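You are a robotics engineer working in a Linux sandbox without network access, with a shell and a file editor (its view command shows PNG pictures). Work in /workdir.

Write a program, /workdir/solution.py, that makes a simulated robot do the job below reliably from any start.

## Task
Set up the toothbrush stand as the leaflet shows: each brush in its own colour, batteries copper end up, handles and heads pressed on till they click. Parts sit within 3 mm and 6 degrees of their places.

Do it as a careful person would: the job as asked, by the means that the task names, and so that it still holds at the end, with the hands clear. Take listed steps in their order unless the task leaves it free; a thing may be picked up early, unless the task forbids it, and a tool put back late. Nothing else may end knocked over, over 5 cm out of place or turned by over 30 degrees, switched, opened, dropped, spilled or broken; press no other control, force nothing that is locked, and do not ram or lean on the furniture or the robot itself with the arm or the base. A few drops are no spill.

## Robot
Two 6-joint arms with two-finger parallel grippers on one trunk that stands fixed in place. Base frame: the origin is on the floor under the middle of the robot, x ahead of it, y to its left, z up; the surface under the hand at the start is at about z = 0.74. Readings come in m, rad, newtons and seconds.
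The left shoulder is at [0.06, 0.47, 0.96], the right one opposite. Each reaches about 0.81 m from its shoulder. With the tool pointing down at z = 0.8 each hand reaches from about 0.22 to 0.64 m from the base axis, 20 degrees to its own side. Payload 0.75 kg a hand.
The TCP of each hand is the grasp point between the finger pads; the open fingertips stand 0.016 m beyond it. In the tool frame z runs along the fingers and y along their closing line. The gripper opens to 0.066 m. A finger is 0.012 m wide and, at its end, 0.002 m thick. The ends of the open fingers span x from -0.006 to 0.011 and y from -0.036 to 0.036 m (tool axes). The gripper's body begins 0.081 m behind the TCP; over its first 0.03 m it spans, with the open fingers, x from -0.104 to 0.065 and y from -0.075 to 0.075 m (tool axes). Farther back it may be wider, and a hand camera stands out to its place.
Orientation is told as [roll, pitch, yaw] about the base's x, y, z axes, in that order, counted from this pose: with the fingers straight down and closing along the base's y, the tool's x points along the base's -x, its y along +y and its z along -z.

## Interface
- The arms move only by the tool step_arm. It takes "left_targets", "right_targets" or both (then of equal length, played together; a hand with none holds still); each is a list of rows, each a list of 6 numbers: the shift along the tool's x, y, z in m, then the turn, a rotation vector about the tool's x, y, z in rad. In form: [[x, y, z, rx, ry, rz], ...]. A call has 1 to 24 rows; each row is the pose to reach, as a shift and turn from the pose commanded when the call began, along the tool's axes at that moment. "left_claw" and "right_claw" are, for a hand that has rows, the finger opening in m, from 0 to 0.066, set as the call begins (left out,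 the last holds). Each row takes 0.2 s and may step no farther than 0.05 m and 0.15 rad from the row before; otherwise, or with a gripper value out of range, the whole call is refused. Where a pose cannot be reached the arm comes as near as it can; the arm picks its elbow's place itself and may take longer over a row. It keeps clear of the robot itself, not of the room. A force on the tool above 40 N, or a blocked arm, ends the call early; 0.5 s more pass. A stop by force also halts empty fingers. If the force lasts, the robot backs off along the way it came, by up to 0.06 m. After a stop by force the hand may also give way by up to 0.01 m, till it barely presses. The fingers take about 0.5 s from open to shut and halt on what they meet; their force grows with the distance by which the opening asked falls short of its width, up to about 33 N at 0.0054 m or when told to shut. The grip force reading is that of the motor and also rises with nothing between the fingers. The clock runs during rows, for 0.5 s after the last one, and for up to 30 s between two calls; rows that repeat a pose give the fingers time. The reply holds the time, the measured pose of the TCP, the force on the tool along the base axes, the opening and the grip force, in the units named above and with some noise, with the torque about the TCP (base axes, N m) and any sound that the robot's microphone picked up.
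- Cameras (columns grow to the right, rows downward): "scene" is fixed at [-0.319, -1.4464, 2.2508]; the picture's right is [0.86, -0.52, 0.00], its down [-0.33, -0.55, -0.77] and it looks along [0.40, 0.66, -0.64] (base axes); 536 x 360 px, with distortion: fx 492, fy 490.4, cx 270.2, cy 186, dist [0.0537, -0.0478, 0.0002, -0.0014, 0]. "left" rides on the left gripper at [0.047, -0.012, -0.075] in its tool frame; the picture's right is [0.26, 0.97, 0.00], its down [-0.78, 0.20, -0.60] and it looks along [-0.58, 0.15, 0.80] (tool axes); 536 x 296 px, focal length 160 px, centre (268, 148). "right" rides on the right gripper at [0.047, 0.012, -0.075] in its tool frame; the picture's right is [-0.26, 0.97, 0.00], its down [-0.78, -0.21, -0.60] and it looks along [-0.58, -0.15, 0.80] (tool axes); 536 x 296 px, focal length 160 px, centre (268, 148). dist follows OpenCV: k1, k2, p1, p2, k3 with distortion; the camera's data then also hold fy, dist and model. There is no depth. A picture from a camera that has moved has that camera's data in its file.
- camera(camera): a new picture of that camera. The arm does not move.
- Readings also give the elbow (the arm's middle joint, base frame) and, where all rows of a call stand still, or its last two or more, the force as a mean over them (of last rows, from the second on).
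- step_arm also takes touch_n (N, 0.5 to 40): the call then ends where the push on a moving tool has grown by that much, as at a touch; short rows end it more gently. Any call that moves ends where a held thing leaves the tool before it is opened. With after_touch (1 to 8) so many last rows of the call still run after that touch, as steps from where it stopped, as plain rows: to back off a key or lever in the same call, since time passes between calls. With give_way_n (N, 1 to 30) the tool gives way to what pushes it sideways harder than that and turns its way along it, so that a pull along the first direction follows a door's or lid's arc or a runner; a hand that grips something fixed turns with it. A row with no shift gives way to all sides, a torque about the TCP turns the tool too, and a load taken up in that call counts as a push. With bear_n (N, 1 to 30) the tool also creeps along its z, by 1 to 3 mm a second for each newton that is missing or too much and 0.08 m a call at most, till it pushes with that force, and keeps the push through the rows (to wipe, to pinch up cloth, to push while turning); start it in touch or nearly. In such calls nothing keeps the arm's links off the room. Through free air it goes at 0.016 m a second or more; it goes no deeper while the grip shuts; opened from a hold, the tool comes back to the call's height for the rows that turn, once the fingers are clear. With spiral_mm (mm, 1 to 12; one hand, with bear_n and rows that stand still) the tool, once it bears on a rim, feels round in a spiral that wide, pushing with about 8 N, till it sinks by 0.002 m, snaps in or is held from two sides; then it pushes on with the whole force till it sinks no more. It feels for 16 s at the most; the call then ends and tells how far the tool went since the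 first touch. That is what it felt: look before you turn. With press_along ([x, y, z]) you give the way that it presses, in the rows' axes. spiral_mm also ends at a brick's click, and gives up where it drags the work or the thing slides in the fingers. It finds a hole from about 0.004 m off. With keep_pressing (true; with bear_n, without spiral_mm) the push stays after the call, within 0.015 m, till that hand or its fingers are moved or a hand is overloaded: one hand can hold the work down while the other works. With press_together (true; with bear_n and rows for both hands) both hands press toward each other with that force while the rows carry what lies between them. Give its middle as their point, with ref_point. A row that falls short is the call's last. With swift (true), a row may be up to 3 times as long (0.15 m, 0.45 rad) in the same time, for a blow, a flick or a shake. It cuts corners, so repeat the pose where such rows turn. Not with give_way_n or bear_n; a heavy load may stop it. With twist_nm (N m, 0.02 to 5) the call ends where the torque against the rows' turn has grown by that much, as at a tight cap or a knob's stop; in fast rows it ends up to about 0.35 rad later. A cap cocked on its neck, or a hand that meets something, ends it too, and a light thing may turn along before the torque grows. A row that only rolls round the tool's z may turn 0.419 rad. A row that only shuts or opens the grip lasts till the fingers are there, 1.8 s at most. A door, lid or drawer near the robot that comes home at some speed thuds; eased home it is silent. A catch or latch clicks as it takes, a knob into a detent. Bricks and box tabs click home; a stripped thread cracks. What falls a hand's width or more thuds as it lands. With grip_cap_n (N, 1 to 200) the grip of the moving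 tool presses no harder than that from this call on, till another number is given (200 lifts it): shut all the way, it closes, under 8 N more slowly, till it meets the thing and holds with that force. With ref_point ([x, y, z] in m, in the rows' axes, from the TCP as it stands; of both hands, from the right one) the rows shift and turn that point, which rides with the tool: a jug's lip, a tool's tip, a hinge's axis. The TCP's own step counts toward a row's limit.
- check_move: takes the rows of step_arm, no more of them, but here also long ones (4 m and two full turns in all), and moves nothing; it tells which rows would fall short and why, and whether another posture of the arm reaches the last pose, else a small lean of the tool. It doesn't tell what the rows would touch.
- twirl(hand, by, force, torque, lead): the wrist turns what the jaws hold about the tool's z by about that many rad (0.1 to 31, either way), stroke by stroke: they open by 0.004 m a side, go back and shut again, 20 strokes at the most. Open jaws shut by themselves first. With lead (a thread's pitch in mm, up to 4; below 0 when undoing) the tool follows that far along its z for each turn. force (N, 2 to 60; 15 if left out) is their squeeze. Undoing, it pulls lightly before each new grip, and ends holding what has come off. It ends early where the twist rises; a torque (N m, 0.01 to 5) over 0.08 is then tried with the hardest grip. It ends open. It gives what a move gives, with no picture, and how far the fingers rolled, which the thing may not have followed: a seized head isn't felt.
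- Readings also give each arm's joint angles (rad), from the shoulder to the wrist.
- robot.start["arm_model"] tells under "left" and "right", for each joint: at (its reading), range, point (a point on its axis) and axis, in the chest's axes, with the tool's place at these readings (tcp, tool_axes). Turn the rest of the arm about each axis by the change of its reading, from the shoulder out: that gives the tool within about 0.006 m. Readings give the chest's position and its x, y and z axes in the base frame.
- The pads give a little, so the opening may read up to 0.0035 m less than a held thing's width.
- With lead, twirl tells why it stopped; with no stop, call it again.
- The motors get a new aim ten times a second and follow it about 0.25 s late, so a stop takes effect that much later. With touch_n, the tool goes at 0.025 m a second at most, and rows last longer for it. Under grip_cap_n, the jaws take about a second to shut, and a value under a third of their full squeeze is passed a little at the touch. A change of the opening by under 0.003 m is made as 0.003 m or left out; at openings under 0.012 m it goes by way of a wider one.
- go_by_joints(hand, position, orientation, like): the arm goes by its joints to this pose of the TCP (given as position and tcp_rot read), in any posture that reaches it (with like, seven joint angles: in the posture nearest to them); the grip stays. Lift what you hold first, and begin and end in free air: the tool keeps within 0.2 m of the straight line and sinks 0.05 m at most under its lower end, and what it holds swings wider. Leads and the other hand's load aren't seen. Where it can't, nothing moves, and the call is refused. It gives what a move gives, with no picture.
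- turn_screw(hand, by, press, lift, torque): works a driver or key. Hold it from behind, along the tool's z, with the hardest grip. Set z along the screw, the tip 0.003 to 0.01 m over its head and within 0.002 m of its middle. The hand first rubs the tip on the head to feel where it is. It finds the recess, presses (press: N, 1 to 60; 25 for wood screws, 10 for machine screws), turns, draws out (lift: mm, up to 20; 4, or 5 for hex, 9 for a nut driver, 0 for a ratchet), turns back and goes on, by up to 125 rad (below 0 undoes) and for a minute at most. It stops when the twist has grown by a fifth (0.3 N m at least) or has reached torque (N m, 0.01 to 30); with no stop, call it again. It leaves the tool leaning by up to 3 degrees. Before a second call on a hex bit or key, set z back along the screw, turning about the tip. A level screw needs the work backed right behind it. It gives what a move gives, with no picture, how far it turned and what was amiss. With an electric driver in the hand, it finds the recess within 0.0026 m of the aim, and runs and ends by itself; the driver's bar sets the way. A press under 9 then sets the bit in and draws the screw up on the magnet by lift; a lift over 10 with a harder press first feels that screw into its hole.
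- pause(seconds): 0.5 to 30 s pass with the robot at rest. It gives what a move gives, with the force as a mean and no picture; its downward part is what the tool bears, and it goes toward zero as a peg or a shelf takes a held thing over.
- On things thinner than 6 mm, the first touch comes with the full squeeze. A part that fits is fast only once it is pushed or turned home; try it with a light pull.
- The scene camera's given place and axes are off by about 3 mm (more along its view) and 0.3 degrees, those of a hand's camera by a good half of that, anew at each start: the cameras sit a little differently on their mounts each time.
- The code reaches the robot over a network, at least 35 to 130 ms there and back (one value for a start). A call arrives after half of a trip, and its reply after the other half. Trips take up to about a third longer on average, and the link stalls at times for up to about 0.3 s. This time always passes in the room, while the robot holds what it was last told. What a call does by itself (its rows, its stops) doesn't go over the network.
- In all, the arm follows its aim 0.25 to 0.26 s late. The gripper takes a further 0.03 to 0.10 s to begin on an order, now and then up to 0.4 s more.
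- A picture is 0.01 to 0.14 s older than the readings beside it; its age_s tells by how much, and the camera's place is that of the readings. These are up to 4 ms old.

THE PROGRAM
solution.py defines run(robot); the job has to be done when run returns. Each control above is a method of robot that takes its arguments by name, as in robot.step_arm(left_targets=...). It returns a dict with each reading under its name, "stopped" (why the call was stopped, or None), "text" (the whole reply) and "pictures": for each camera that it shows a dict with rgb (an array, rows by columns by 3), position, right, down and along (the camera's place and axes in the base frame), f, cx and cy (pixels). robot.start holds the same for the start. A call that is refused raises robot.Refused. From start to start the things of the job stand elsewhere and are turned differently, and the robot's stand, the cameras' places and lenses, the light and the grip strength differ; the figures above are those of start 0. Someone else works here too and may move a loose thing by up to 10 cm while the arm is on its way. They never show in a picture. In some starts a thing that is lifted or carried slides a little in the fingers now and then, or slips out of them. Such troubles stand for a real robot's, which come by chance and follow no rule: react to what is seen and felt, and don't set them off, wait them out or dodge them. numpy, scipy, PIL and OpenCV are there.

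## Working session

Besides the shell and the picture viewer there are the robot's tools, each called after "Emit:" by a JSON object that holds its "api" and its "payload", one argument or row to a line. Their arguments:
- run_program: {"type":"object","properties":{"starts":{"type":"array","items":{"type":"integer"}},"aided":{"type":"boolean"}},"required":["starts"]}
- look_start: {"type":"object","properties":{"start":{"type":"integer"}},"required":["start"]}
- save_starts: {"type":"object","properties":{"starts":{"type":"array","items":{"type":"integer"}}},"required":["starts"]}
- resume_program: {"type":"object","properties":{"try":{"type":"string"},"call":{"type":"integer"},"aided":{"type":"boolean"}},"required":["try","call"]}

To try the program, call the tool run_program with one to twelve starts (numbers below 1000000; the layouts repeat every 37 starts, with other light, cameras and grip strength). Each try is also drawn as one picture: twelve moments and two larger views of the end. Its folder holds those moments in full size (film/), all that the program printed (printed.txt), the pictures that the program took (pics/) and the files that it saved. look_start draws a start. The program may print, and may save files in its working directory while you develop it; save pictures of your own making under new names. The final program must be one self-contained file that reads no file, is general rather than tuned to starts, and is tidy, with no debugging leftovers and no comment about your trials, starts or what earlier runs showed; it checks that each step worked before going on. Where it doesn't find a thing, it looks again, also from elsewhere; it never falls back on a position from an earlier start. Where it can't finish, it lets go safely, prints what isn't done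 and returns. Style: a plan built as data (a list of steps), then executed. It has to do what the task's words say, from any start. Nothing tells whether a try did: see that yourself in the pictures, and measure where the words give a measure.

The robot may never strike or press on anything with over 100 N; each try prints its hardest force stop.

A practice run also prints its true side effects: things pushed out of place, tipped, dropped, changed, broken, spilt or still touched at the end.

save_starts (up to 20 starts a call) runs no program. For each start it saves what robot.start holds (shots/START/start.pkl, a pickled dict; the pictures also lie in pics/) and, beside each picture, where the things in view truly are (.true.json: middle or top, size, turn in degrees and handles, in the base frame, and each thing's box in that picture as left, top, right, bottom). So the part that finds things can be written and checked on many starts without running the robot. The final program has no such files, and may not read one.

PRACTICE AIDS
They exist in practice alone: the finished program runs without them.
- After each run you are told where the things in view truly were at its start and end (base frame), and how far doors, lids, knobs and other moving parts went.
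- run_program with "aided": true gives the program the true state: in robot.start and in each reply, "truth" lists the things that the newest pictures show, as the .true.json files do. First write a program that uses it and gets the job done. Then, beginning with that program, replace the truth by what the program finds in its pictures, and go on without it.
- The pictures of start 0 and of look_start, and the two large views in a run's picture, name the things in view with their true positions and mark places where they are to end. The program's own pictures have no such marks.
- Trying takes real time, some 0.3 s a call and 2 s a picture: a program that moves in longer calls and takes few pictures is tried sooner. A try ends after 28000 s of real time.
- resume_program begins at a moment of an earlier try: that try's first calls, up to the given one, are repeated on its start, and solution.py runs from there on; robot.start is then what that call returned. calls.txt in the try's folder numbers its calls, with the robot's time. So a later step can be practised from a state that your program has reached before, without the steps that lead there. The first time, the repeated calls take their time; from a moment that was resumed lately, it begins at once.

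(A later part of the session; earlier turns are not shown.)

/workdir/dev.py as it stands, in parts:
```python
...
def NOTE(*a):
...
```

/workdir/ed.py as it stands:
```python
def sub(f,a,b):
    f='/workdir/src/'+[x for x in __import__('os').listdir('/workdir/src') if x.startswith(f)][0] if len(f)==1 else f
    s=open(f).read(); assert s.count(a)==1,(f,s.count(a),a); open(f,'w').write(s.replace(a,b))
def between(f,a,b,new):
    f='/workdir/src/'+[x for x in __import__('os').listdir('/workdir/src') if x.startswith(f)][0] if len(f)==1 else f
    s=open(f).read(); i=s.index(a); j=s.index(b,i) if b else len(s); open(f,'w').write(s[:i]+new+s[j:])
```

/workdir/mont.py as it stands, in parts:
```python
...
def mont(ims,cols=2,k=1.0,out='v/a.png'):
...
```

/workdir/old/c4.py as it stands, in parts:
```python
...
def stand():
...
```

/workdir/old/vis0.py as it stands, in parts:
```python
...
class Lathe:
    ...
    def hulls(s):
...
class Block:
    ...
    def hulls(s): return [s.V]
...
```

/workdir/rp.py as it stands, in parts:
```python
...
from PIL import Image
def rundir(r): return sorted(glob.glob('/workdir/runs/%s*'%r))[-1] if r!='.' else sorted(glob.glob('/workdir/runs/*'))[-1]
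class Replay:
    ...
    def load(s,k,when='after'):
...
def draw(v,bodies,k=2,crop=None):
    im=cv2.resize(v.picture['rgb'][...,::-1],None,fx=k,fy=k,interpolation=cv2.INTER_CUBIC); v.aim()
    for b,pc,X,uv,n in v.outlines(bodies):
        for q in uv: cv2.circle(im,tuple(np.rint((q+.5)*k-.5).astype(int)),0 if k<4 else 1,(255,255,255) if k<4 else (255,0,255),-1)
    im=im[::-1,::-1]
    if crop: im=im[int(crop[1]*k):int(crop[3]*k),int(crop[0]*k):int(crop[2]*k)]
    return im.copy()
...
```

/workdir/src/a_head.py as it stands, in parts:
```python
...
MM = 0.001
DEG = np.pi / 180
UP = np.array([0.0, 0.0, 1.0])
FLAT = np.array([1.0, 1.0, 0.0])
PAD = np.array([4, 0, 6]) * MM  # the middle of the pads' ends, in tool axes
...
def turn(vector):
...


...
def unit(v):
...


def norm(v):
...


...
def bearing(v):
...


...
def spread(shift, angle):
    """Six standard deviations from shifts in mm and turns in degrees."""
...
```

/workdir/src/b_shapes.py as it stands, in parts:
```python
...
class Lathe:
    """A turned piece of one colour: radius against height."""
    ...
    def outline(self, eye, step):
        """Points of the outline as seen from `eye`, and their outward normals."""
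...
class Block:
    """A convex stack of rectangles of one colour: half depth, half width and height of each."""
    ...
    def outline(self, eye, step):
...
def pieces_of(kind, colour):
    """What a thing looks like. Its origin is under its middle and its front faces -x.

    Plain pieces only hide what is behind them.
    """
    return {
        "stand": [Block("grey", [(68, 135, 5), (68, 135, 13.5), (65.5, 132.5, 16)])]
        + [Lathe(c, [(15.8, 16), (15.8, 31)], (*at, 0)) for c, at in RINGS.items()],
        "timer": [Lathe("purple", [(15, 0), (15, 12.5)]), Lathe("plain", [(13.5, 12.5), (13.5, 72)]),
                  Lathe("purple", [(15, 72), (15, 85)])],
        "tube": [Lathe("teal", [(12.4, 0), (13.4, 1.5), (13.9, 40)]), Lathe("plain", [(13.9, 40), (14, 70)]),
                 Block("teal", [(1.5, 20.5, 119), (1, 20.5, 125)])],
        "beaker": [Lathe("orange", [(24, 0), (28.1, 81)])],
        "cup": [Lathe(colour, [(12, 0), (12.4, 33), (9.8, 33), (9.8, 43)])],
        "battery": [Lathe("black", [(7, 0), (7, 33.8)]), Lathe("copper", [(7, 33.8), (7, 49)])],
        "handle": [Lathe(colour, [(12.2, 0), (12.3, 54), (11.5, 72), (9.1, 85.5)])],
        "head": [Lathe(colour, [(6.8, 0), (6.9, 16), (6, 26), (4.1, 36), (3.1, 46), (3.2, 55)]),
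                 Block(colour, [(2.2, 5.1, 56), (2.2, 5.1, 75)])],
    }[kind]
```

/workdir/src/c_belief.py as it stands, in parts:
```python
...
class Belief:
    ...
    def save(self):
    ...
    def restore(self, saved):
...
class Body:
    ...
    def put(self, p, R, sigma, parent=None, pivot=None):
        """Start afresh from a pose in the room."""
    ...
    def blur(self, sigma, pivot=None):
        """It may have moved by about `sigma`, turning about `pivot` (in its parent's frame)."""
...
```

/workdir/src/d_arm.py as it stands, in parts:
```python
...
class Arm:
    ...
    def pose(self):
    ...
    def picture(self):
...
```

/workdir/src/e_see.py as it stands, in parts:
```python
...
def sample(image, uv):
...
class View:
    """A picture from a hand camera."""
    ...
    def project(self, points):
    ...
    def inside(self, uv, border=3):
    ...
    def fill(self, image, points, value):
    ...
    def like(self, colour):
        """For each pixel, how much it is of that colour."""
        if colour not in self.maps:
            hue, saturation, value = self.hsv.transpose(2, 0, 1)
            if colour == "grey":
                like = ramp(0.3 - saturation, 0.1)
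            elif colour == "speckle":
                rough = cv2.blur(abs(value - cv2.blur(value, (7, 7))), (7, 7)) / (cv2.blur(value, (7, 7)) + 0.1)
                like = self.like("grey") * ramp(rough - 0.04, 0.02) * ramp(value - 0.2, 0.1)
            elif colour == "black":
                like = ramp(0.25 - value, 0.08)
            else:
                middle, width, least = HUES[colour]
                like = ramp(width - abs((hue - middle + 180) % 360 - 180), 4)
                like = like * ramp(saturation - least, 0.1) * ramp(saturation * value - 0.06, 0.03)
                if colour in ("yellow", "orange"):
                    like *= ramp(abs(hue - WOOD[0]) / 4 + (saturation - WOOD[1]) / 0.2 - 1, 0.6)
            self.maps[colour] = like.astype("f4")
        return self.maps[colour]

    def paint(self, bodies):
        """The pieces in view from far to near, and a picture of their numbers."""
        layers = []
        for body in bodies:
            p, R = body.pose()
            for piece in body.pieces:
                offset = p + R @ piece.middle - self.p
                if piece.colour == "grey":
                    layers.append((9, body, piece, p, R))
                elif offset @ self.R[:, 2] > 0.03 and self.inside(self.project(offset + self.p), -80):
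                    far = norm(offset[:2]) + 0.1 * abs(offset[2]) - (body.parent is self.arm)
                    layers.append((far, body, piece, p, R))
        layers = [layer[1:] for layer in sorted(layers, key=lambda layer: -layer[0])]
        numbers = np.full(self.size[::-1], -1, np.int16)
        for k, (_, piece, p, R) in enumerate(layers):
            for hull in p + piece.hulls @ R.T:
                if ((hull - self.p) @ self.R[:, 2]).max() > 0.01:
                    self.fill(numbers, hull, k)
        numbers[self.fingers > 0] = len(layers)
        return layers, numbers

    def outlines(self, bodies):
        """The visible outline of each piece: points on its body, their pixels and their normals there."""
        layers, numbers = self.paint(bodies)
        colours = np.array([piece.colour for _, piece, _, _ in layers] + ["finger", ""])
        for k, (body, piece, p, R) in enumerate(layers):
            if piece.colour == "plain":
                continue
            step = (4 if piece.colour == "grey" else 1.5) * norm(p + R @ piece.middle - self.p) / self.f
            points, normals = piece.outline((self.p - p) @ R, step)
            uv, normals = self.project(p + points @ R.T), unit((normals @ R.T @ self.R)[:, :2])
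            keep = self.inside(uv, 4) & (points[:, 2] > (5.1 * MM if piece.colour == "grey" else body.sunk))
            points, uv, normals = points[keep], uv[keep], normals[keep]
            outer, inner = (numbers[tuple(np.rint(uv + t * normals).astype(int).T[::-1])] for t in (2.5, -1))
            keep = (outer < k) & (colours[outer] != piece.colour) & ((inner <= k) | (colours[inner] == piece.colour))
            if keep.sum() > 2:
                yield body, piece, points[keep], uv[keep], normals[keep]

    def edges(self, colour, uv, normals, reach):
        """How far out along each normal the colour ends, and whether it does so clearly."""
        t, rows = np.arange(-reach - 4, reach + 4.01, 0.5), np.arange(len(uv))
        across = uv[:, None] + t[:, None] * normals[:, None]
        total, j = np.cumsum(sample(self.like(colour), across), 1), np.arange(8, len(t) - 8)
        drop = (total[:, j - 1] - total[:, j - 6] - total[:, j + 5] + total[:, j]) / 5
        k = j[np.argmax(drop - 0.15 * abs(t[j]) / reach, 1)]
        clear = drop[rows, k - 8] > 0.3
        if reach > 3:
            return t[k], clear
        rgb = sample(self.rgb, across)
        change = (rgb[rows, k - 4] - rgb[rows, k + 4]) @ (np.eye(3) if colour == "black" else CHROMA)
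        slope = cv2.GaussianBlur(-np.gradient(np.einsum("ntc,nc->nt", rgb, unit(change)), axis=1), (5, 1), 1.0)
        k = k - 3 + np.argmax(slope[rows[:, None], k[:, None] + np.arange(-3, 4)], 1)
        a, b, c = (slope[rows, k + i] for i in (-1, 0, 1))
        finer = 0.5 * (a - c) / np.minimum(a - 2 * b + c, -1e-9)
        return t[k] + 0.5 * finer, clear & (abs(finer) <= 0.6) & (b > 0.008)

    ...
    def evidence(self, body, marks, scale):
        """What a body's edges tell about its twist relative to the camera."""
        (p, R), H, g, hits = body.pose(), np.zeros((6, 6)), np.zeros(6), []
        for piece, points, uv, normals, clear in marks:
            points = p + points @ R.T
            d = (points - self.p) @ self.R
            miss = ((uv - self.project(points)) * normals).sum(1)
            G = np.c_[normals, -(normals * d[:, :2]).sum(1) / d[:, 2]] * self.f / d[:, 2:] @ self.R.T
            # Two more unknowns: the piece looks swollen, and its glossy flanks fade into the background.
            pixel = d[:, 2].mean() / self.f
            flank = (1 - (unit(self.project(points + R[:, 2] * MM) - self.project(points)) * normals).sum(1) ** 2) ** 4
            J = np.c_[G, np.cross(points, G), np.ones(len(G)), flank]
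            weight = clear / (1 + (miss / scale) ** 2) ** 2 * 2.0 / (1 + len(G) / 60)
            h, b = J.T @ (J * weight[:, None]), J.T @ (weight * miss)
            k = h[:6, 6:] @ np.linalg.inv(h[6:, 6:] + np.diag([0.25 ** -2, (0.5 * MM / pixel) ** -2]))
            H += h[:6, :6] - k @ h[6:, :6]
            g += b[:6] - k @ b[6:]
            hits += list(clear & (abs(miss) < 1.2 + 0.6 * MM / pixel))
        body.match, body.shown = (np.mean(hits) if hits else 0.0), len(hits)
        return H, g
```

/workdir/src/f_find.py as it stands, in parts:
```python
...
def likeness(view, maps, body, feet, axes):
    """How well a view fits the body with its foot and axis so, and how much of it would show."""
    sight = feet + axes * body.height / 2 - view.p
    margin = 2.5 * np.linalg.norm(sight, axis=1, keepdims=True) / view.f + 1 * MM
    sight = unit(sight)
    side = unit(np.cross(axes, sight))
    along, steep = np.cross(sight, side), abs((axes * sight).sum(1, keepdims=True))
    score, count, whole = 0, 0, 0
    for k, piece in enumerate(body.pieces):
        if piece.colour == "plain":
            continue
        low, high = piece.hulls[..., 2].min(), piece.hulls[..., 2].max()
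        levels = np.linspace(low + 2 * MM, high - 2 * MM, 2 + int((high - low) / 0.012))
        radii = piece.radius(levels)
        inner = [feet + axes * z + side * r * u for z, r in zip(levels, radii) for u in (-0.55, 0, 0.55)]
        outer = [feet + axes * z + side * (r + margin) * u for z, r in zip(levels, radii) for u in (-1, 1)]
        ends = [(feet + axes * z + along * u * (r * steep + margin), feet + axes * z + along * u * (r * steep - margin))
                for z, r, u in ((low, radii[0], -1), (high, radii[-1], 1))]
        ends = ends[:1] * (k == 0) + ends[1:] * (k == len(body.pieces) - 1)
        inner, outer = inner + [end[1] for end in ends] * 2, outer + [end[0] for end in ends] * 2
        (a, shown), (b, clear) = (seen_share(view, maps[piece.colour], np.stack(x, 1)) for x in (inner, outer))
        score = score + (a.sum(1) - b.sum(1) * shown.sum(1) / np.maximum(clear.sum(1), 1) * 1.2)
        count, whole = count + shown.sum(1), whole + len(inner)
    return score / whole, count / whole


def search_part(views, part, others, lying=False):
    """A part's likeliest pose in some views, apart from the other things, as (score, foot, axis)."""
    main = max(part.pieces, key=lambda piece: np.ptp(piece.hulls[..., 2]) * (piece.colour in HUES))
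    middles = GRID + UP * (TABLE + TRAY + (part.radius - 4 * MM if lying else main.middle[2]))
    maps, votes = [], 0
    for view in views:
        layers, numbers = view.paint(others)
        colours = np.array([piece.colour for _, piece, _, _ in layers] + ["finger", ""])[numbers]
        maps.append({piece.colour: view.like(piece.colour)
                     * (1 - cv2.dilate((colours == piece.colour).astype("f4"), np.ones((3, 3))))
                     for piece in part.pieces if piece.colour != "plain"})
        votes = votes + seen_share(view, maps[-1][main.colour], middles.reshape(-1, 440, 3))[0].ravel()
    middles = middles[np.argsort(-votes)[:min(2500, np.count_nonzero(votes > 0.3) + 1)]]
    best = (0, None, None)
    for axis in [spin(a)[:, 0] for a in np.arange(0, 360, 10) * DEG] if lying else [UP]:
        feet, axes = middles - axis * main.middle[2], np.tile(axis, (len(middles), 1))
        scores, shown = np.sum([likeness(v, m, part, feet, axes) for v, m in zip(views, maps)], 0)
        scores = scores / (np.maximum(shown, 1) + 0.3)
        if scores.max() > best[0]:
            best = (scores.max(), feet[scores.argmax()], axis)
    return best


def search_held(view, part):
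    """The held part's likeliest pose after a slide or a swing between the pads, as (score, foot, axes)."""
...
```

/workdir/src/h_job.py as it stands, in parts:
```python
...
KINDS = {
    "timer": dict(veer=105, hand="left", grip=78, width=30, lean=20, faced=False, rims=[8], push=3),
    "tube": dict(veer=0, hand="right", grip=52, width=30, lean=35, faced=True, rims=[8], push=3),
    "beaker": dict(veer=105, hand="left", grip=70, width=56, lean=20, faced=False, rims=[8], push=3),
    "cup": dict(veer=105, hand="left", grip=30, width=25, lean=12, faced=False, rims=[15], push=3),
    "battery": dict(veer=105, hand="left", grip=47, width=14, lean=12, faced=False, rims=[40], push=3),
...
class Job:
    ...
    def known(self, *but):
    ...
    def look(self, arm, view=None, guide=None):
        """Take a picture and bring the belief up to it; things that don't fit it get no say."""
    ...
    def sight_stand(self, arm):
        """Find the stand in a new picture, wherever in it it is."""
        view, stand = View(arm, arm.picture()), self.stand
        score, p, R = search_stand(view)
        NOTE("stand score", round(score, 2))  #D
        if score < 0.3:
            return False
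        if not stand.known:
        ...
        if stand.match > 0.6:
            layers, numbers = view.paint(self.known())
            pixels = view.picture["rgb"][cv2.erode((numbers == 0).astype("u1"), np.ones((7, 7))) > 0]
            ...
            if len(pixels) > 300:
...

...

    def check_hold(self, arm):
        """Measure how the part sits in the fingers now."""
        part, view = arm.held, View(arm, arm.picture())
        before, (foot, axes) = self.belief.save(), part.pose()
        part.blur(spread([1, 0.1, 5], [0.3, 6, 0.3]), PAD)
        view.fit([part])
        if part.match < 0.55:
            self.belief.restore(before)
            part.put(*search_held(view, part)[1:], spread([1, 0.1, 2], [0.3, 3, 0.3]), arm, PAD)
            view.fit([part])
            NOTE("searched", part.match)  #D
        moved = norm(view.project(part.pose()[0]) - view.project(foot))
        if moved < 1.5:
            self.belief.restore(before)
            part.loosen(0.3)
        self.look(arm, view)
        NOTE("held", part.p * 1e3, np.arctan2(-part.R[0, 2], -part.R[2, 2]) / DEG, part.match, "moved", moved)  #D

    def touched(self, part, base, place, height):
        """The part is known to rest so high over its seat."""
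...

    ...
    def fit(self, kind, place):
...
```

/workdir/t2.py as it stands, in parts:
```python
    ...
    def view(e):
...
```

```bash
cd /workdir; python3 - <<'E'
from ed import *
between('e','    def paint(self, bodies):','    def edges(','''    def paint(self, bodies):
        """The pieces in view from far to near, and a picture of their numbers."""
        layers = [(0, None, Lathe("black", [(0, 0), (0, 1)]), None, None)]  # the fingers
        for body in bodies:
            p, R = body.pose()
            for piece in body.pieces:
                offset = p + R @ piece.middle - self.p
                if piece.colour == "grey":
                    layers.append((9, body, piece, p, R))
                elif offset @ self.R[:, 2] > 0.03 and self.inside(self.project(offset + self.p), -80):
                    layers.append((norm(offset) - (body.parent is self.arm), body, piece, p, R))
        layers = [layer[1:] for layer in sorted(layers, key=lambda layer: -layer[0])]
        numbers = np.full(self.size[::-1], -1, np.int16)
        for k, (body, piece, p, R) in enumerate(layers):
            if body is None:
                numbers[self.fingers > 0] = k
                continue
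            for hull in p + piece.hulls @ R.T:
                if ((hull - self.p) @ self.R[:, 2]).max() > 0.01:
                    self.fill(numbers, hull, k)
        return layers, numbers, np.array([piece.colour for _, piece, _, _ in layers] + [""])

    def outlines(self, bodies):
        """The visible outline of each piece: points on its body, their pixels and their normals there."""
        layers, numbers, colours = self.paint(bodies)
        for k, (body, piece, p, R) in enumerate(layers):
            if body is None or piece.colour == "plain":
                continue
            step = (4 if piece.colour == "grey" else 1.5) * norm(p + R @ piece.middle - self.p) / self.f
            points, normals = piece.outline((self.p - p) @ R, step)
            uv, normals = self.project(p + points @ R.T), unit((normals @ R.T @ self.R)[:, :2])
            keep = self.inside(uv, 4) & (points[:, 2] > (5.1 * MM if piece.colour == "grey" else body.sunk))
            points, uv, normals = points[keep], uv[keep], normals[keep]
            outer, inner = (numbers[tuple(np.rint(uv + t * normals).astype(int).T[::-1])] for t in (2.5, -1))
            keep = (outer < k) & (colours[outer] != piece.colour) & ((inner <= k) | (colours[inner] == piece.colour))
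            if keep.sum() > 2:
                yield body, piece, points[keep], uv[keep], normals[keep]

    def cover(self, body, bodies):
        """How much of a body's place in the picture has the body's colours."""
        layers, numbers, colours = self.paint(bodies)
        likes = [self.like(colours[k])[numbers == k] for k, layer in enumerate(layers)
                 if layer[0] is body and colours[k] != "plain"]
        return float(np.concatenate(likes + [np.zeros(10)]).mean())

''')
sub('f','''        layers, numbers = view.paint(others)
        colours = np.array([piece.colour for _, piece, _, _ in layers] + ["finger", ""])[numbers]
''','''        _, numbers, colours = view.paint(others)
''')
sub('f','(colours == piece.colour).astype','(colours[numbers] == piece.colour).astype')
sub('h','layers, numbers = view.paint(self.known())','numbers = view.paint(self.known())[1]')
sub('b','Block(colour, [(2.2, 5.1, 56), (2.2, 5.1, 75)])],','''Block(colour, [(2.2, 5.1, 56), (2.2, 5.1, 75)]),
                 Block("plain", [(4.5, 4.6, 56.5), (4.5, 4.6, 73)], (-6.8, 0, 0))],''')
sub('f','ends[1:] * (k == len(body.pieces) - 1)','ends[1:] * (k == len(pieces) - 1)')
sub('f','''    for k, piece in enumerate(body.pieces):
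        if piece.colour == "plain":
            continue
''','''    pieces = [piece for piece in body.pieces if piece.colour != "plain"]
    for k, piece in enumerate(pieces):
''')
E
cat > c1.py <<'E'
"cover/match statistics at hover, held and placed: c1.py RUN"
from rp import *
import collections
from multiprocessing import Pool
def one(d):
    R=Replay(d.split('/')[-1]); N=R.L['notes']; S=[]; job=R.job
    snap=lambda c:[i for i,sn in enumerate(R.L['snaps']) if sn['call']<=c][-1]
    steps=[(int(n.split()[0]),n.split()[3]) for n in N if ' == fit' in n]+[(99999,'')]
    for (c0,kind),(c1,_) in zip(steps,steps[1:]):
        ks=[i for i,sn in enumerate(R.L['snaps']) if c0<sn['call']<=c1]
        pl=[int(n.split()[0]) for n in N if ' placed ' in n and c0<int(n.split()[0])<=c1]
        held=[int(n.split()[0]) for n in N if ' held ' in n and c0<int(n.split()[0])<=c1]
        if held: part=R.load(snap(held[0])).arm.held
        else:
            v=R.load(ks[0]); part=min((p for p in job.parts if p.kind==kind and p.parent is None),key=lambda p:norm((p.p-v.arm.pose()[0])*FLAT))
        for tag,k in [('hover',ks[0])]+[('held',snap(c)) for c in held[1:2]]+[('placed',snap(c)) for c in pl]:
            v=R.load(k,'before'); v.fit(job.known()); S.append((tag,kind,part.match,v.cover(part,job.known()),d[-1]+':%d'%k,job.stand.match if job.stand.shown>20 else 1))
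    return S
if __name__=='__main__':
    S=sum(Pool(6).map(one,sorted(glob.glob('/workdir/runs/%s*'%sys.argv[1]))),[])
    for tag in 'hover','held','placed':
        for kind in KINDS:
            X=[s for s in S if s[:2]==(tag,kind)]
            if X: print(tag,kind,'match med %.2f'%np.median([x[2] for x in X]),['%.2f@%s'%(x[2],x[4]) for x in sorted(X,key=lambda x:x[2])[:3]],'cover med %.2f'%np.median([x[3] for x in X]),['%.2f@%s'%(x[3],x[4]) for x in sorted(X,key=lambda x:x[3])[:3]],'stand %.2f'%min(x[5] for x in X))
E
nproc; time OMP_NUM_THREADS=1 python3 c1.py 018 | tr -d "'"
```

```text
2
hover timer match med 1.00 [0.99@1:41, 0.99@3:38, 1.00@2:39] cover med 0.95 [0.93@2:39, 0.94@3:38, 0.94@4:39] stand 1.00
hover tube match med 0.99 [0.95@1:50, 0.98@3:48, 0.98@4:67] cover med 0.83 [0.80@4:67, 0.82@1:50, 0.83@2:48] stand 1.00
hover beaker match med 0.96 [0.84@2:30, 0.93@4:29, 0.94@1:31] cover med 0.97 [0.95@2:30, 0.97@4:29, 0.97@1:31] stand 1.00
hover cup match med 0.91 [0.00@4:84, 0.00@6:92, 0.65@3:57] cover med 0.90 [0.00@4:84, 0.00@6:92, 0.74@4:76] stand 1.00
hover battery match med 0.92 [0.64@1:95, 0.76@2:97, 0.78@1:104] cover med 0.77 [0.63@1:95, 0.66@1:104, 0.73@1:112] stand 1.00
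hover handle match med 0.84 [0.74@1:167, 0.77@5:156, 0.81@5:147] cover med 0.82 [0.69@1:167, 0.72@5:156, 0.78@2:172] stand 1.00
hover head match med 0.97 [0.62@1:204, 0.71@5:196, 0.92@1:176] cover med 0.76 [0.39@1:204, 0.52@5:196, 0.66@1:186] stand 1.00
held timer match med 0.58 [0.44@3:43, 0.47@4:44, 0.56@1:45] cover med 0.73 [0.60@3:43, 0.71@6:44, 0.73@1:45] stand 1.00
held tube match med 0.44 [0.24@4:71, 0.31@2:52, 0.40@6:54] cover med 0.25 [0.17@4:71, 0.20@6:54, 0.24@2:52] stand 0.36
held beaker match med 0.79 [0.68@5:33, 0.71@3:33, 0.79@1:36] cover med 0.95 [0.95@5:33, 0.95@6:35, 0.95@1:36] stand 0.57
held cup match med 0.73 [0.49@5:59, 0.53@3:87, 0.54@1:62] cover med 0.84 [0.70@4:79, 0.78@6:78, 0.80@5:59] stand 0.88
held battery match med 0.66 [0.40@3:105, 0.59@1:107, 0.59@1:99] cover med 0.79 [0.64@1:99, 0.72@3:124, 0.73@3:96] stand 0.67
held handle match med 0.79 [0.68@1:171, 0.69@1:144, 0.72@5:142] cover med 0.88 [0.79@1:144, 0.83@5:133, 0.85@5:142] stand 0.84
held head match med 0.86 [0.82@1:190, 0.84@5:171, 0.85@1:199] cover med 0.83 [0.77@1:199, 0.78@1:181, 0.79@1:190] stand 0.92
placed timer match med 0.93 [0.65@4:66, 0.89@3:47, 0.93@6:48] cover med 0.84 [0.78@1:49, 0.80@4:66, 0.81@3:47] stand 0.51
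placed tube match med 0.96 [0.92@6:65, 0.94@4:75, 0.95@3:56] cover med 0.82 [0.81@6:65, 0.81@1:58, 0.82@4:75] stand 0.91
placed beaker match med 0.80 [0.68@1:40, 0.71@4:38, 0.78@5:37] cover med 0.95 [0.91@1:40, 0.94@2:38, 0.95@4:38] stand 0.63
placed cup match med 0.93 [0.75@4:83, 0.85@1:66, 0.85@3:73] cover med 0.96 [0.79@4:83, 0.88@6:74, 0.89@5:63] stand 0.88
placed battery match med 1.00 [0.56@1:103, 0.73@2:105, 0.79@3:100] cover med 0.63 [0.42@1:103, 0.56@2:114, 0.57@1:111] stand 0.76
placed handle match med 0.86 [0.79@1:166, 0.81@5:137, 0.82@1:157] cover med 0.84 [0.78@1:148, 0.78@1:175, 0.79@5:137] stand 0.87
placed head match med 0.90 [0.73@1:194, 0.77@1:203, 0.81@5:195] cover med 0.81 [0.73@1:185, 0.76@1:194, 0.77@1:203] stand 0.92
real	0m12.144s
user	0m22.310s
sys	0m1.056s
```

```bash
cd /workdir; cat > rq.py <<'E'
"rq.py BATCH mode s:k ... refit and draw"
from rp import *
ims=[];Rs={}
for a in sys.argv[3:]:
    s,k=a.split(':'); R=Rs.setdefault(s,None) or Replay('%s_start%s'%(sys.argv[1],s)); Rs[s]=R
    if k[0]=='c': k=[i for i,sn in enumerate(R.L['snaps']) if sn['call']<=int(k[1:])][-1]
    v=R.load(int(k),'before' if 'F' in sys.argv[2] else 'after')
    if 'F' in sys.argv[2]: v.fit(R.job.known())
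    im=draw(v,R.job.known(),*{'w':(1.25,None),'m':(2,(100,70,436,296)),'z':(4,(188,130,348,296))}[sys.argv[2][0]]); cv2.putText(im,'%s c%d'%(a,R.L['snaps'][int(k)]['call']),(3,14),0,.5,(0,255,255)); ims.append(im)
mont(ims,3 if len(ims)>4 or len(ims)==3 else 2)
E
sed -i "s#glob.glob('/workdir/runs/%s\*'%r))\[-1\] if#glob.glob('/workdir/runs/%s'%r) or glob.glob('/workdir/runs/%s*'%r))[-1] if#" rp.py; python3 rq.py 018 zF 1:103 2:114 4:71 2:52 3:43 3:105
```

```text
(no output)
```

View /workdir/v/a.png

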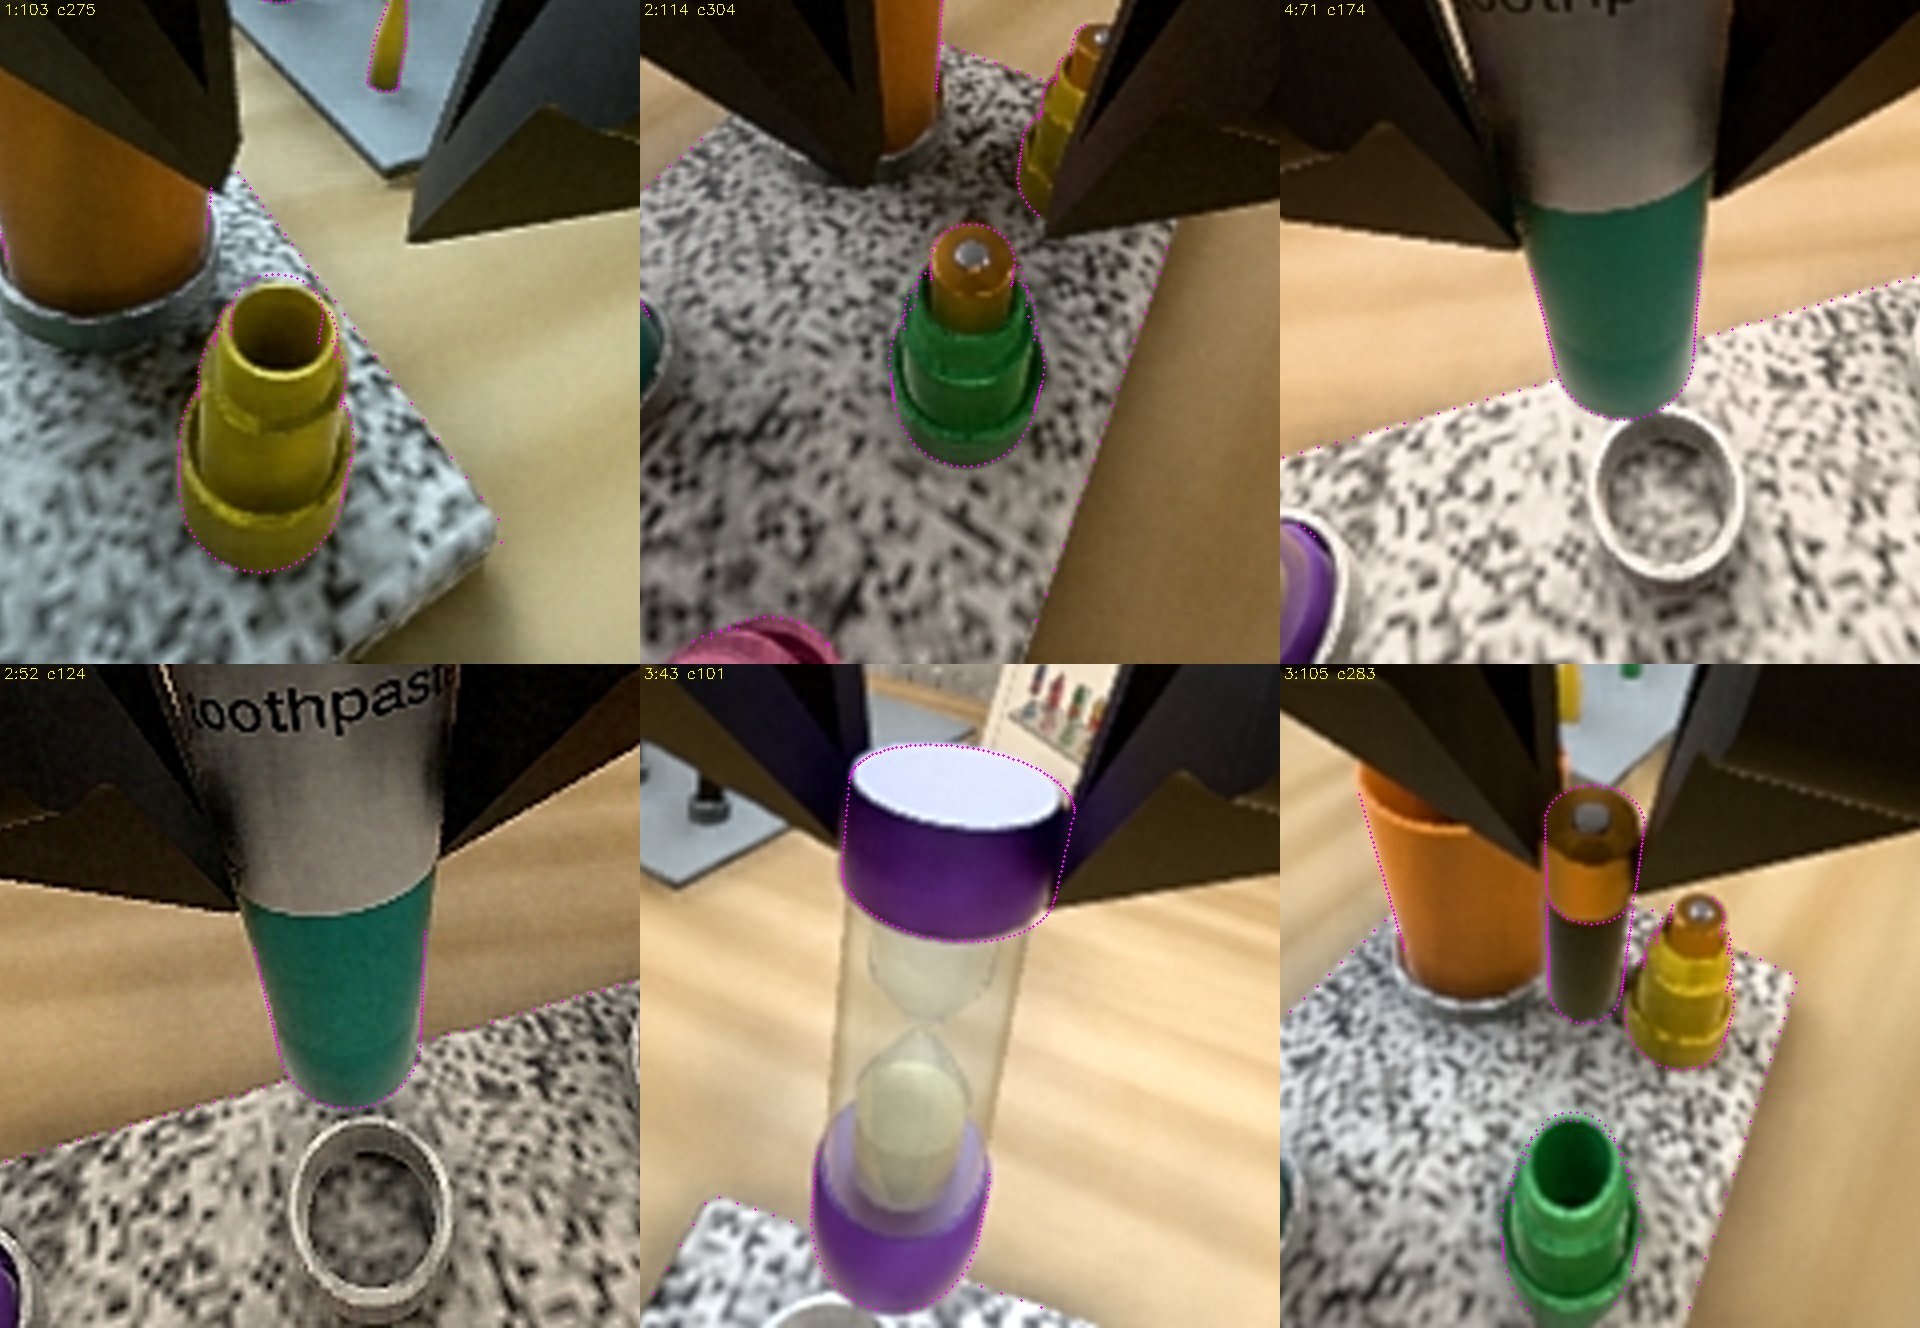

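```bash
cd /workdir; python3 - <<'E'
from ed import *
sub('e','''                    layers.append((norm(offset) - (body.parent is self.arm), body, piece, p, R))''','''                    between = body.parent is self.arm and piece.hulls[..., 1].max() < self.arm.gap / 2 + 4 * MM
                    layers.append((norm(offset) - between, body, piece, p, R))''')
sub('e','if colour == "grey":\n                like = ramp','if colour in ("grey", "white"):\n                like = ramp')
sub('b','''Lathe("plain", [(13.9, 40), (14, 70)]),
                 Block''','''Lathe("white", [(13.9, 40), (14, 42)]),
                 Lathe("plain", [(14, 42), (14.2, 70)]), Block''')
sub('f','if piece.colour != "plain"]\n    for k','if piece.colour not in ("plain", "white")]\n    for k')
between('h','    def check_hold(self, arm):','    def touched(','''    def check_hold(self, arm):
        """Measure how the part sits in the fingers now. The likelier story wins unless it fits clearly worse."""
        part, view = arm.held, View(arm, arm.picture())
        before, stories = self.belief.save(), []
        foot = part.pose()[0]  #D
        for handicap, slide, swing in (0, 1, 1), (0.1, 5, 6), (0.15, 2, 3):
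            if handicap == 0.15:
                part.put(*search_held(view, part)[1:], spread(0.1, 0.1), arm)
            part.blur(spread([slide / 3, 0.1, slide], [0.3, swing, 0.3]), PAD)
            story = self.belief.save()
            view.fit([part])
            stories.append((part.match - handicap, story))
            self.belief.restore(before)
        self.belief.restore(max(stories, key=lambda story: story[0])[1])
        self.look(arm, view)
        NOTE("held", part.p * 1e3, np.arctan2(-part.R[0, 2], -part.R[2, 2]) / DEG, [s[0] for s in stories], "moved", norm(part.pose()[0] - foot) * 1e3)  #D

''')
E
cat > c2.py <<'E'
"check_hold under made-up slides: c2.py RUN"
from rp import *
from multiprocessing import Pool
CASES=[(0,0),(2,0),(4,0),(8,0),(0,4),(0,-10),(5,15),(3,-25)]
def one(d):
    R=Replay(d.split('/')[-1]); N=R.L['notes']; S=[]; job=R.job
    snap=lambda c:[i for i,sn in enumerate(R.L['snaps']) if sn['call']<=c][-1]
    steps=[(int(n.split()[0]),n.split()[3]) for n in N if ' == fit' in n]+[(99999,'')]
    seen={}
    for (c0,kind),(c1,_) in zip(steps,steps[1:]):
        held=[int(n.split()[0]) for n in N if ' held ' in n and c0<int(n.split()[0])<=c1]
        seen[kind]=seen.get(kind,0)+1
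        if not held or seen[kind]>2: continue
        k=snap(held[min(1,len(held)-1)]); v=R.load(k); arm=v.arm; part=arm.held; arm.picture=lambda:v.picture
        job.check_hold(arm); job.check_hold(arm); ref=job.belief.save(); p0,R0=part.p,part.R; out=[]
        for s,a in CASES:
            job.belief.restore(ref); T=turn([0,a*DEG,0]); part.p=PAD+T@(p0+R0[:,2]*s*MM-PAD); part.R=T@R0
            job.check_hold(arm); e=(part.p-p0)@R0*1e3; out.append((np.hypot(*e[:2]),abs(e[2])))
        S.append((kind,d[-1]+':%d'%k,out))
    return S
if __name__=='__main__':
    S=sum(Pool(2).map(one,sorted(glob.glob('/workdir/runs/%s*'%sys.argv[1]))),[])
    print(CASES)
    for kind in KINDS:
        X=[s for s in S if s[0]==kind]; E=np.array([x[2] for x in X])
        print(kind,len(X),' | '.join('%.1f,%.1f max %.1f,%.1f'%(*np.median(E[:,i],0),*E[:,i].max(0)) for i in range(len(CASES))), X[E[:,:,0].mean(1).argmax()][1])
E
time OMP_NUM_THREADS=1 python3 c2.py 018; python3 rq.py 018 zF 4:71 2:52 5:50 3:52
```

```text
[(0, 0), (2, 0), (4, 0), (8, 0), (0, 4), (0, -10), (5, 15), (3, -25)]
timer 6 0.0,0.0 max 0.1,0.1 | 0.1,0.1 max 0.4,2.0 | 0.0,1.4 max 0.7,4.0 | 0.1,4.4 max 1.8,8.0 | 0.2,0.1 max 5.5,0.4 | 7.5,0.5 max 13.8,0.9 | 18.5,8.0 max 55.4,15.7 | 17.6,4.9 max 32.2,9.0 3:43
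tube 6 0.3,0.5 max 1.1,2.2 | 0.1,1.0 max 2.2,4.2 | 0.7,3.2 max 5.0,9.6 | 1.4,10.3 max 2.9,11.6 | 1.2,0.2 max 3.7,2.3 | 3.0,1.1 max 8.8,5.9 | 6.1,8.1 max 12.3,10.7 | 0.7,2.0 max 5.2,5.9 4:71
beaker 6 0.0,0.0 max 0.3,0.4 | 0.3,0.3 max 0.7,1.9 | 0.6,0.6 max 1.1,2.4 | 0.6,3.4 max 1.3,8.3 | 0.6,0.1 max 1.8,0.3 | 0.4,0.2 max 4.4,1.4 | 0.1,0.1 max 1.6,1.4 | 4.5,1.0 max 10.1,4.1 3:33
cup 11 0.1,0.1 max 0.2,0.3 | 0.1,0.1 max 0.3,0.5 | 0.2,0.5 max 0.4,1.5 | 0.1,0.8 max 1.0,8.0 | 1.1,0.1 max 2.8,0.3 | 1.1,0.4 max 6.0,0.9 | 0.1,0.6 max 3.2,1.1 | 1.8,2.0 max 12.2,5.6 2:67
battery 8 0.0,0.1 max 0.2,0.4 | 0.1,0.3 max 0.4,1.3 | 0.9,2.2 max 1.3,3.4 | 0.7,3.1 max 3.2,10.0 | 1.4,0.1 max 3.4,0.4 | 6.0,0.2 max 8.2,0.5 | 2.2,3.5 max 14.3,10.6 | 5.3,5.4 max 24.6,8.5 1:107
handle 6 0.1,0.1 max 0.1,0.1 | 0.1,0.6 max 0.4,1.4 | 0.7,2.6 max 1.0,3.4 | 0.1,0.1 max 1.3,0.1 | 0.7,0.3 max 0.9,0.6 | 0.3,0.7 max 0.9,3.1 | 0.1,0.2 max 0.5,1.0 | 0.7,1.3 max 1.7,3.1 1:144
head 6 0.0,0.0 max 0.0,0.1 | 0.0,0.2 max 0.1,0.3 | 0.4,2.0 max 0.5,2.7 | 0.5,1.6 max 0.8,6.2 | 0.2,0.7 max 0.2,0.9 | 0.1,0.1 max 0.1,0.3 | 0.7,1.4 max 0.9,1.7 | 4.9,4.3 max 6.0,15.5 2:183
real	0m51.801s
user	1m35.863s
sys	0m0.830s
```

View /workdir/v/a.png

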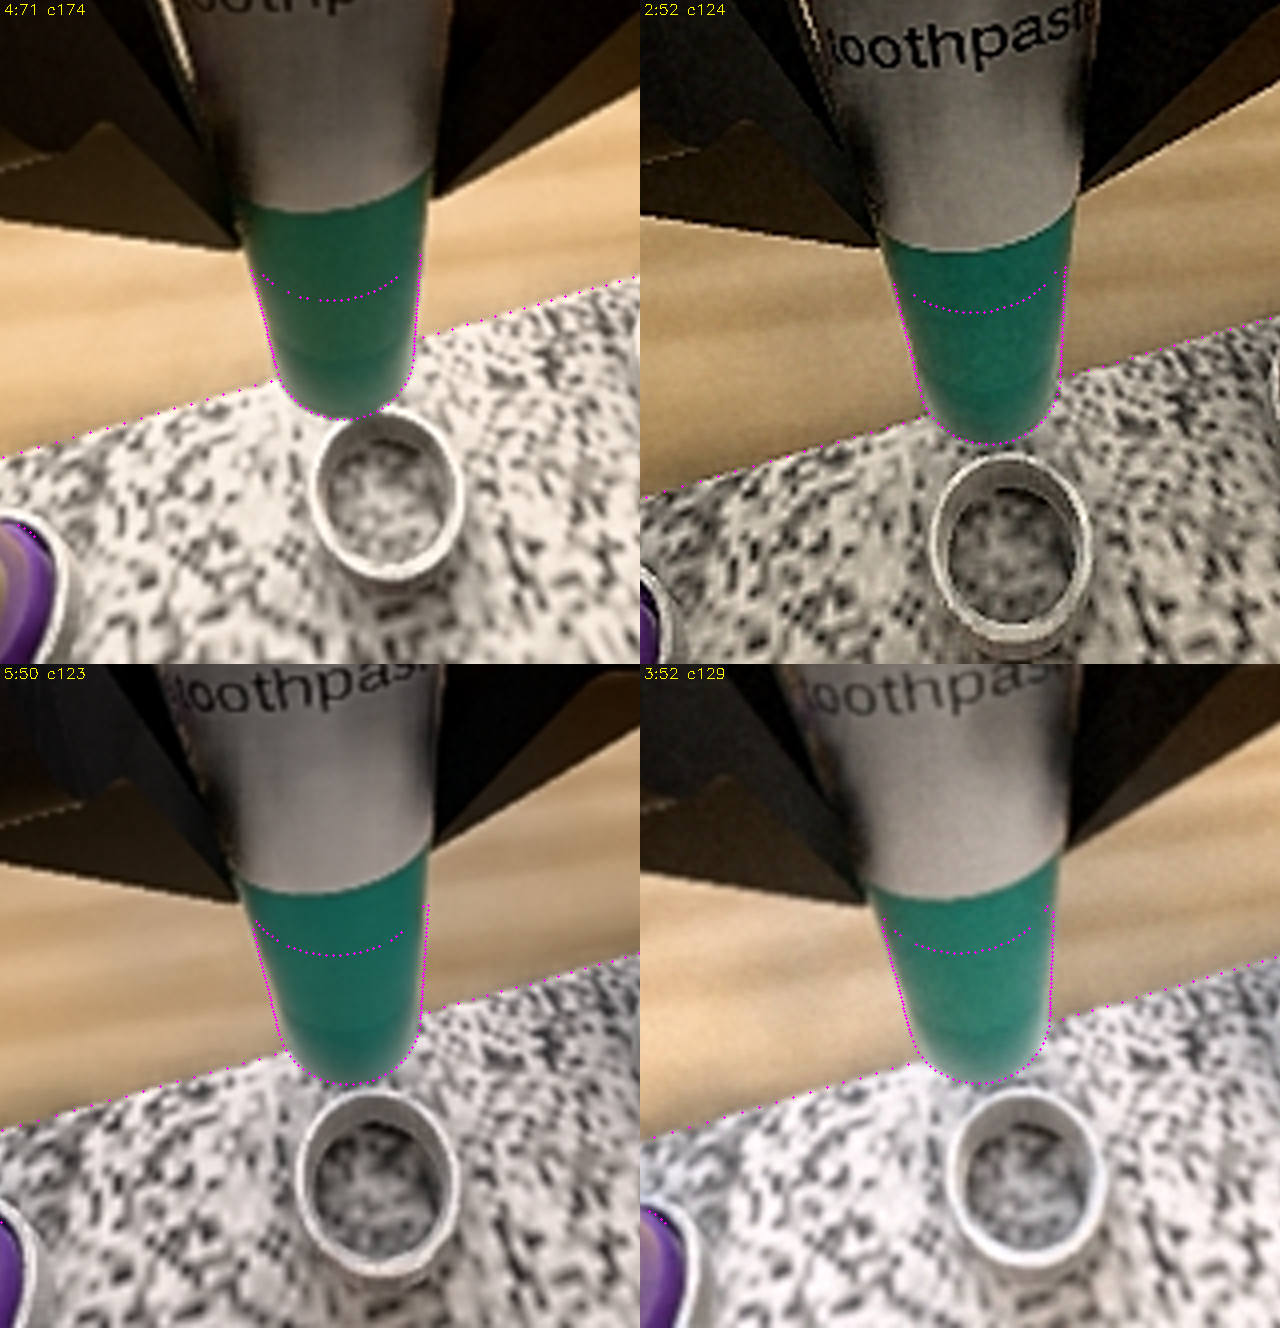

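```bash
cd /workdir; python3 - <<'E'
from rp import *
for a in '1:50 3:48 4:67 2:48 6:65 4:75 3:56 1:58 1:51 3:49'.split():
    s,k=a.split(':'); R=Replay('018_start'+s); v=R.load(int(k)); t=R.job.parts[2]; p,A=t.pose()
    b=bearing((v.p-p)@A); z=np.arange(20,80,.25); out=[]
    for da in -.6,0,.6:
        P=p+np.c_[14*np.cos(b+da)+0*z,14*np.sin(b+da)+0*z,z]*MM@A.T
        l=sample(v.like('teal'),v.project(P)[None])[0]; out.append(z[np.argmax(l<.5)])
    print(a,out,round(b/DEG))
E
```

```text
1:50 [np.float64(49.5), np.float64(53.75), np.float64(53.25)] 165
3:48 [np.float64(49.5), np.float64(53.25), np.float64(52.25)] 167
4:67 [np.float64(47.5), np.float64(51.75), np.float64(50.5)] 168
2:48 [np.float64(50.0), np.float64(53.75), np.float64(53.25)] 166
6:65 [np.float64(50.25), np.float64(50.75), np.float64(51.0)] 172
4:75 [np.float64(49.0), np.float64(50.25), np.float64(50.25)] 173
3:56 [np.float64(49.75), np.float64(50.75), np.float64(50.5)] 174
1:58 [np.float64(50.0), np.float64(50.5), np.float64(50.75)] 173
1:51 [np.float64(50.25), np.float64(51.75), np.float64(51.5)] 168
3:49 [np.float64(49.75), np.float64(51.25), np.float64(51.0)] 171
```

```bash
cd /workdir; python3 - <<'E'
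from ed import *
between('b','        "tube": [','        "beaker"','''        "tube": [Lathe("teal", [(12.4, 0), (13.4, 1.5), (13.9, 40), (14, 50.7)]), Lathe("white", [(13.9, 50.7), (14, 52.5)]),
                 Lathe("plain", [(14.2, 52.5), (14.6, 75)]), Block("teal", [(1.5, 20.5, 119), (1, 20.5, 125)])],
''')
sub('e','''            hits += list(clear & (abs(miss) < 1.2 + 0.6 * MM / pixel))
        body.match, body.shown = (np.mean(hits) if hits else 0.0), len(hits)''','''            hits += zip(clear / (1 + (miss / (1.2 + 0.6 * MM / pixel * flank)) ** 4), 1.4 - flank)
        body.match, body.shown = np.average(*np.array(hits).T[:1], weights=np.array(hits)[:, 1]), len(hits)''')
sub('e','''        body.match, body.shown = np.average(*np.array(hits).T[:1], weights=np.array(hits)[:, 1]), len(hits)''','''        hits, weights = np.transpose(hits)
        body.match, body.shown = hits @ weights / weights.sum(), len(hits)''')
sub('h','''        for handicap, slide, swing in (0, 1, 1), (0.1, 5, 6), (0.15, 2, 3):
            if handicap == 0.15:
                part.put(*search_held(view, part)[1:], spread(0.1, 0.1), arm)
            part.blur(spread([slide / 3, 0.1, slide], [0.3, swing, 0.3]), PAD)
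''','''        (foot, axes), found = part.pose(), search_held(view, part)[1:]
        for handicap, pose, slide, swing in ((0, None, 1, 1), (0.06, (foot - UP * 4 * MM, axes), 3, 1),
                                             (0.1, None, 2, 8), (0.12, found, 2, 3)):
            if pose:
                part.put(*pose, spread([0.5, 0.2, 0.5], 0.4), arm, PAD)
            part.blur(spread([slide / 4, 0.1, slide], [0.3, swing, 0.3]), PAD)
''')
sub('h','        foot = part.pose()[0]  #D\n','')
E
time OMP_NUM_THREADS=1 python3 c2.py 018; OMP_NUM_THREADS=1 python3 c1.py 018 | tr -d "'" | sed 's/cover med.*stand/stand/'
```

```text
[(0, 0), (2, 0), (4, 0), (8, 0), (0, 4), (0, -10), (5, 15), (3, -25)]
timer 6 0.0,0.0 max 0.0,0.1 | 0.2,0.2 max 0.3,2.0 | 0.1,0.1 max 2.4,0.2 | 0.5,0.6 max 2.8,8.0 | 0.3,0.1 max 5.5,0.4 | 1.2,0.3 max 13.7,1.0 | 18.5,6.0 max 55.4,15.7 | 2.9,0.4 max 32.2,8.9 3:43
tube 6 0.1,0.3 max 0.2,0.4 | 0.3,0.8 max 3.8,3.7 | 0.1,0.4 max 3.7,4.5 | 0.4,0.5 max 3.6,5.0 | 0.6,0.2 max 0.8,0.9 | 1.0,0.2 max 11.3,21.0 | 2.8,2.4 max 3.9,4.6 | 3.8,1.1 max 10.5,19.5 2:52
beaker 6 0.0,0.0 max 0.4,0.4 | 0.3,0.3 max 0.4,1.2 | 0.5,0.6 max 0.7,1.1 | 0.4,0.7 max 1.4,1.0 | 0.7,0.2 max 1.6,0.3 | 0.4,0.4 max 10.9,2.9 | 0.5,1.0 max 16.9,7.0 | 2.7,1.1 max 8.0,4.1 3:33
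cup 11 0.0,0.1 max 0.2,0.2 | 0.1,0.1 max 0.4,0.4 | 0.1,0.2 max 0.7,4.0 | 0.3,0.2 max 0.5,0.9 | 1.1,0.2 max 2.8,0.3 | 0.5,0.4 max 6.0,1.5 | 0.4,0.3 max 4.1,0.9 | 2.0,4.1 max 13.6,6.5 1:62
battery 8 0.0,0.1 max 0.2,0.5 | 0.1,0.4 max 0.4,2.0 | 0.1,0.8 max 0.7,4.0 | 0.3,0.4 max 0.6,4.0 | 1.5,0.1 max 3.4,0.5 | 0.3,0.4 max 8.5,6.9 | 2.6,2.5 max 11.5,11.2 | 3.4,5.4 max 23.8,7.2 3:105
handle 6 0.0,0.1 max 0.1,0.2 | 0.1,0.5 max 0.5,1.7 | 0.1,0.1 max 0.5,1.0 | 0.1,0.6 max 0.6,2.2 | 0.7,0.3 max 0.9,0.9 | 0.3,0.9 max 0.9,3.1 | 0.2,0.4 max 1.0,2.4 | 0.7,1.0 max 1.6,3.1 1:144
head 6 0.0,0.0 max 0.0,0.1 | 0.1,0.2 max 0.1,0.3 | 0.0,0.1 max 0.1,0.1 | 0.3,0.9 max 0.5,1.9 | 0.2,0.7 max 0.3,0.9 | 0.1,0.1 max 0.1,0.2 | 0.6,1.5 max 0.7,1.9 | 3.9,4.2 max 4.5,12.0 1:181
hover timer match med 0.98 [0.96@6:40, 0.98@1:41, 0.98@4:39] stand 1.00
hover tube match med 0.85 [0.82@3:48, 0.83@1:50, 0.84@6:49] stand 1.00
hover beaker match med 0.94 [0.89@2:30, 0.92@1:31, 0.94@4:29] stand 1.00
hover cup match med 0.84 [0.00@4:84, 0.00@6:92, 0.60@4:76] stand 1.00
hover battery match med 0.93 [0.55@1:95, 0.62@1:104, 0.69@2:97] stand 1.00
hover handle match med 0.86 [0.77@1:167, 0.81@5:156, 0.84@2:172] stand 1.00
hover head match med 0.97 [0.70@1:204, 0.75@5:196, 0.91@2:205] stand 1.00
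held timer match med 0.59 [0.32@3:43, 0.48@4:44, 0.55@1:45] stand 1.00
held tube match med 0.52 [0.36@2:52, 0.46@4:71, 0.52@5:50] stand 0.36
held beaker match med 0.67 [0.60@3:33, 0.62@5:33, 0.63@4:34] stand 0.56
held cup match med 0.69 [0.39@5:59, 0.48@1:62, 0.51@3:61] stand 0.84
held battery match med 0.59 [0.37@3:105, 0.42@5:100, 0.45@1:99] stand 0.60
held handle match med 0.78 [0.61@1:144, 0.70@1:171, 0.71@5:142] stand 0.80
held head match med 0.86 [0.81@1:190, 0.84@1:199, 0.85@2:183] stand 0.83
placed timer match med 0.92 [0.55@4:66, 0.90@3:47, 0.92@6:48] stand 0.49
placed tube match med 0.95 [0.93@6:65, 0.93@3:56, 0.94@4:75] stand 0.88
placed beaker match med 0.85 [0.76@1:40, 0.76@4:38, 0.82@3:37] stand 0.61
placed cup match med 0.87 [0.70@4:83, 0.79@1:66, 0.80@1:76] stand 0.82
placed battery match med 1.00 [0.41@1:103, 0.75@1:130, 0.79@2:105] stand 0.65
placed handle match med 0.86 [0.68@5:137, 0.82@1:166, 0.83@1:157] stand 0.80
placed head match med 0.90 [0.81@1:194, 0.82@1:203, 0.86@2:213] stand 0.88
real	0m57.683s
user	1m45.944s
sys	0m0.637s
```

```bash
cd /workdir; python3 - <<'E'
from ed import *
sub('/workdir/rp.py','''        for q in uv: cv2.circle(im,tuple(np.rint((q+.5)*k-.5).astype(int)),0 if k<4 else 1,(255,255,255) if k<4 else (255,0,255),-1)''','''        out,clear=v.edges(pc.colour,uv,n,2)
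        for q,o,c in zip(uv,out,clear): cv2.circle(im,tuple(np.rint((q+.5)*k-.5).astype(int)),0 if k<4 else 1,(255,255,255) if k<4 else (255,255,0) if c and abs(o)<1.3 else (0,0,255) if c else (255,0,255),-1)''')
E
python3 rq.py 018 zF 5:59 1:62 5:100 2:52 3:33 1:95
```

```text
(no output)
```

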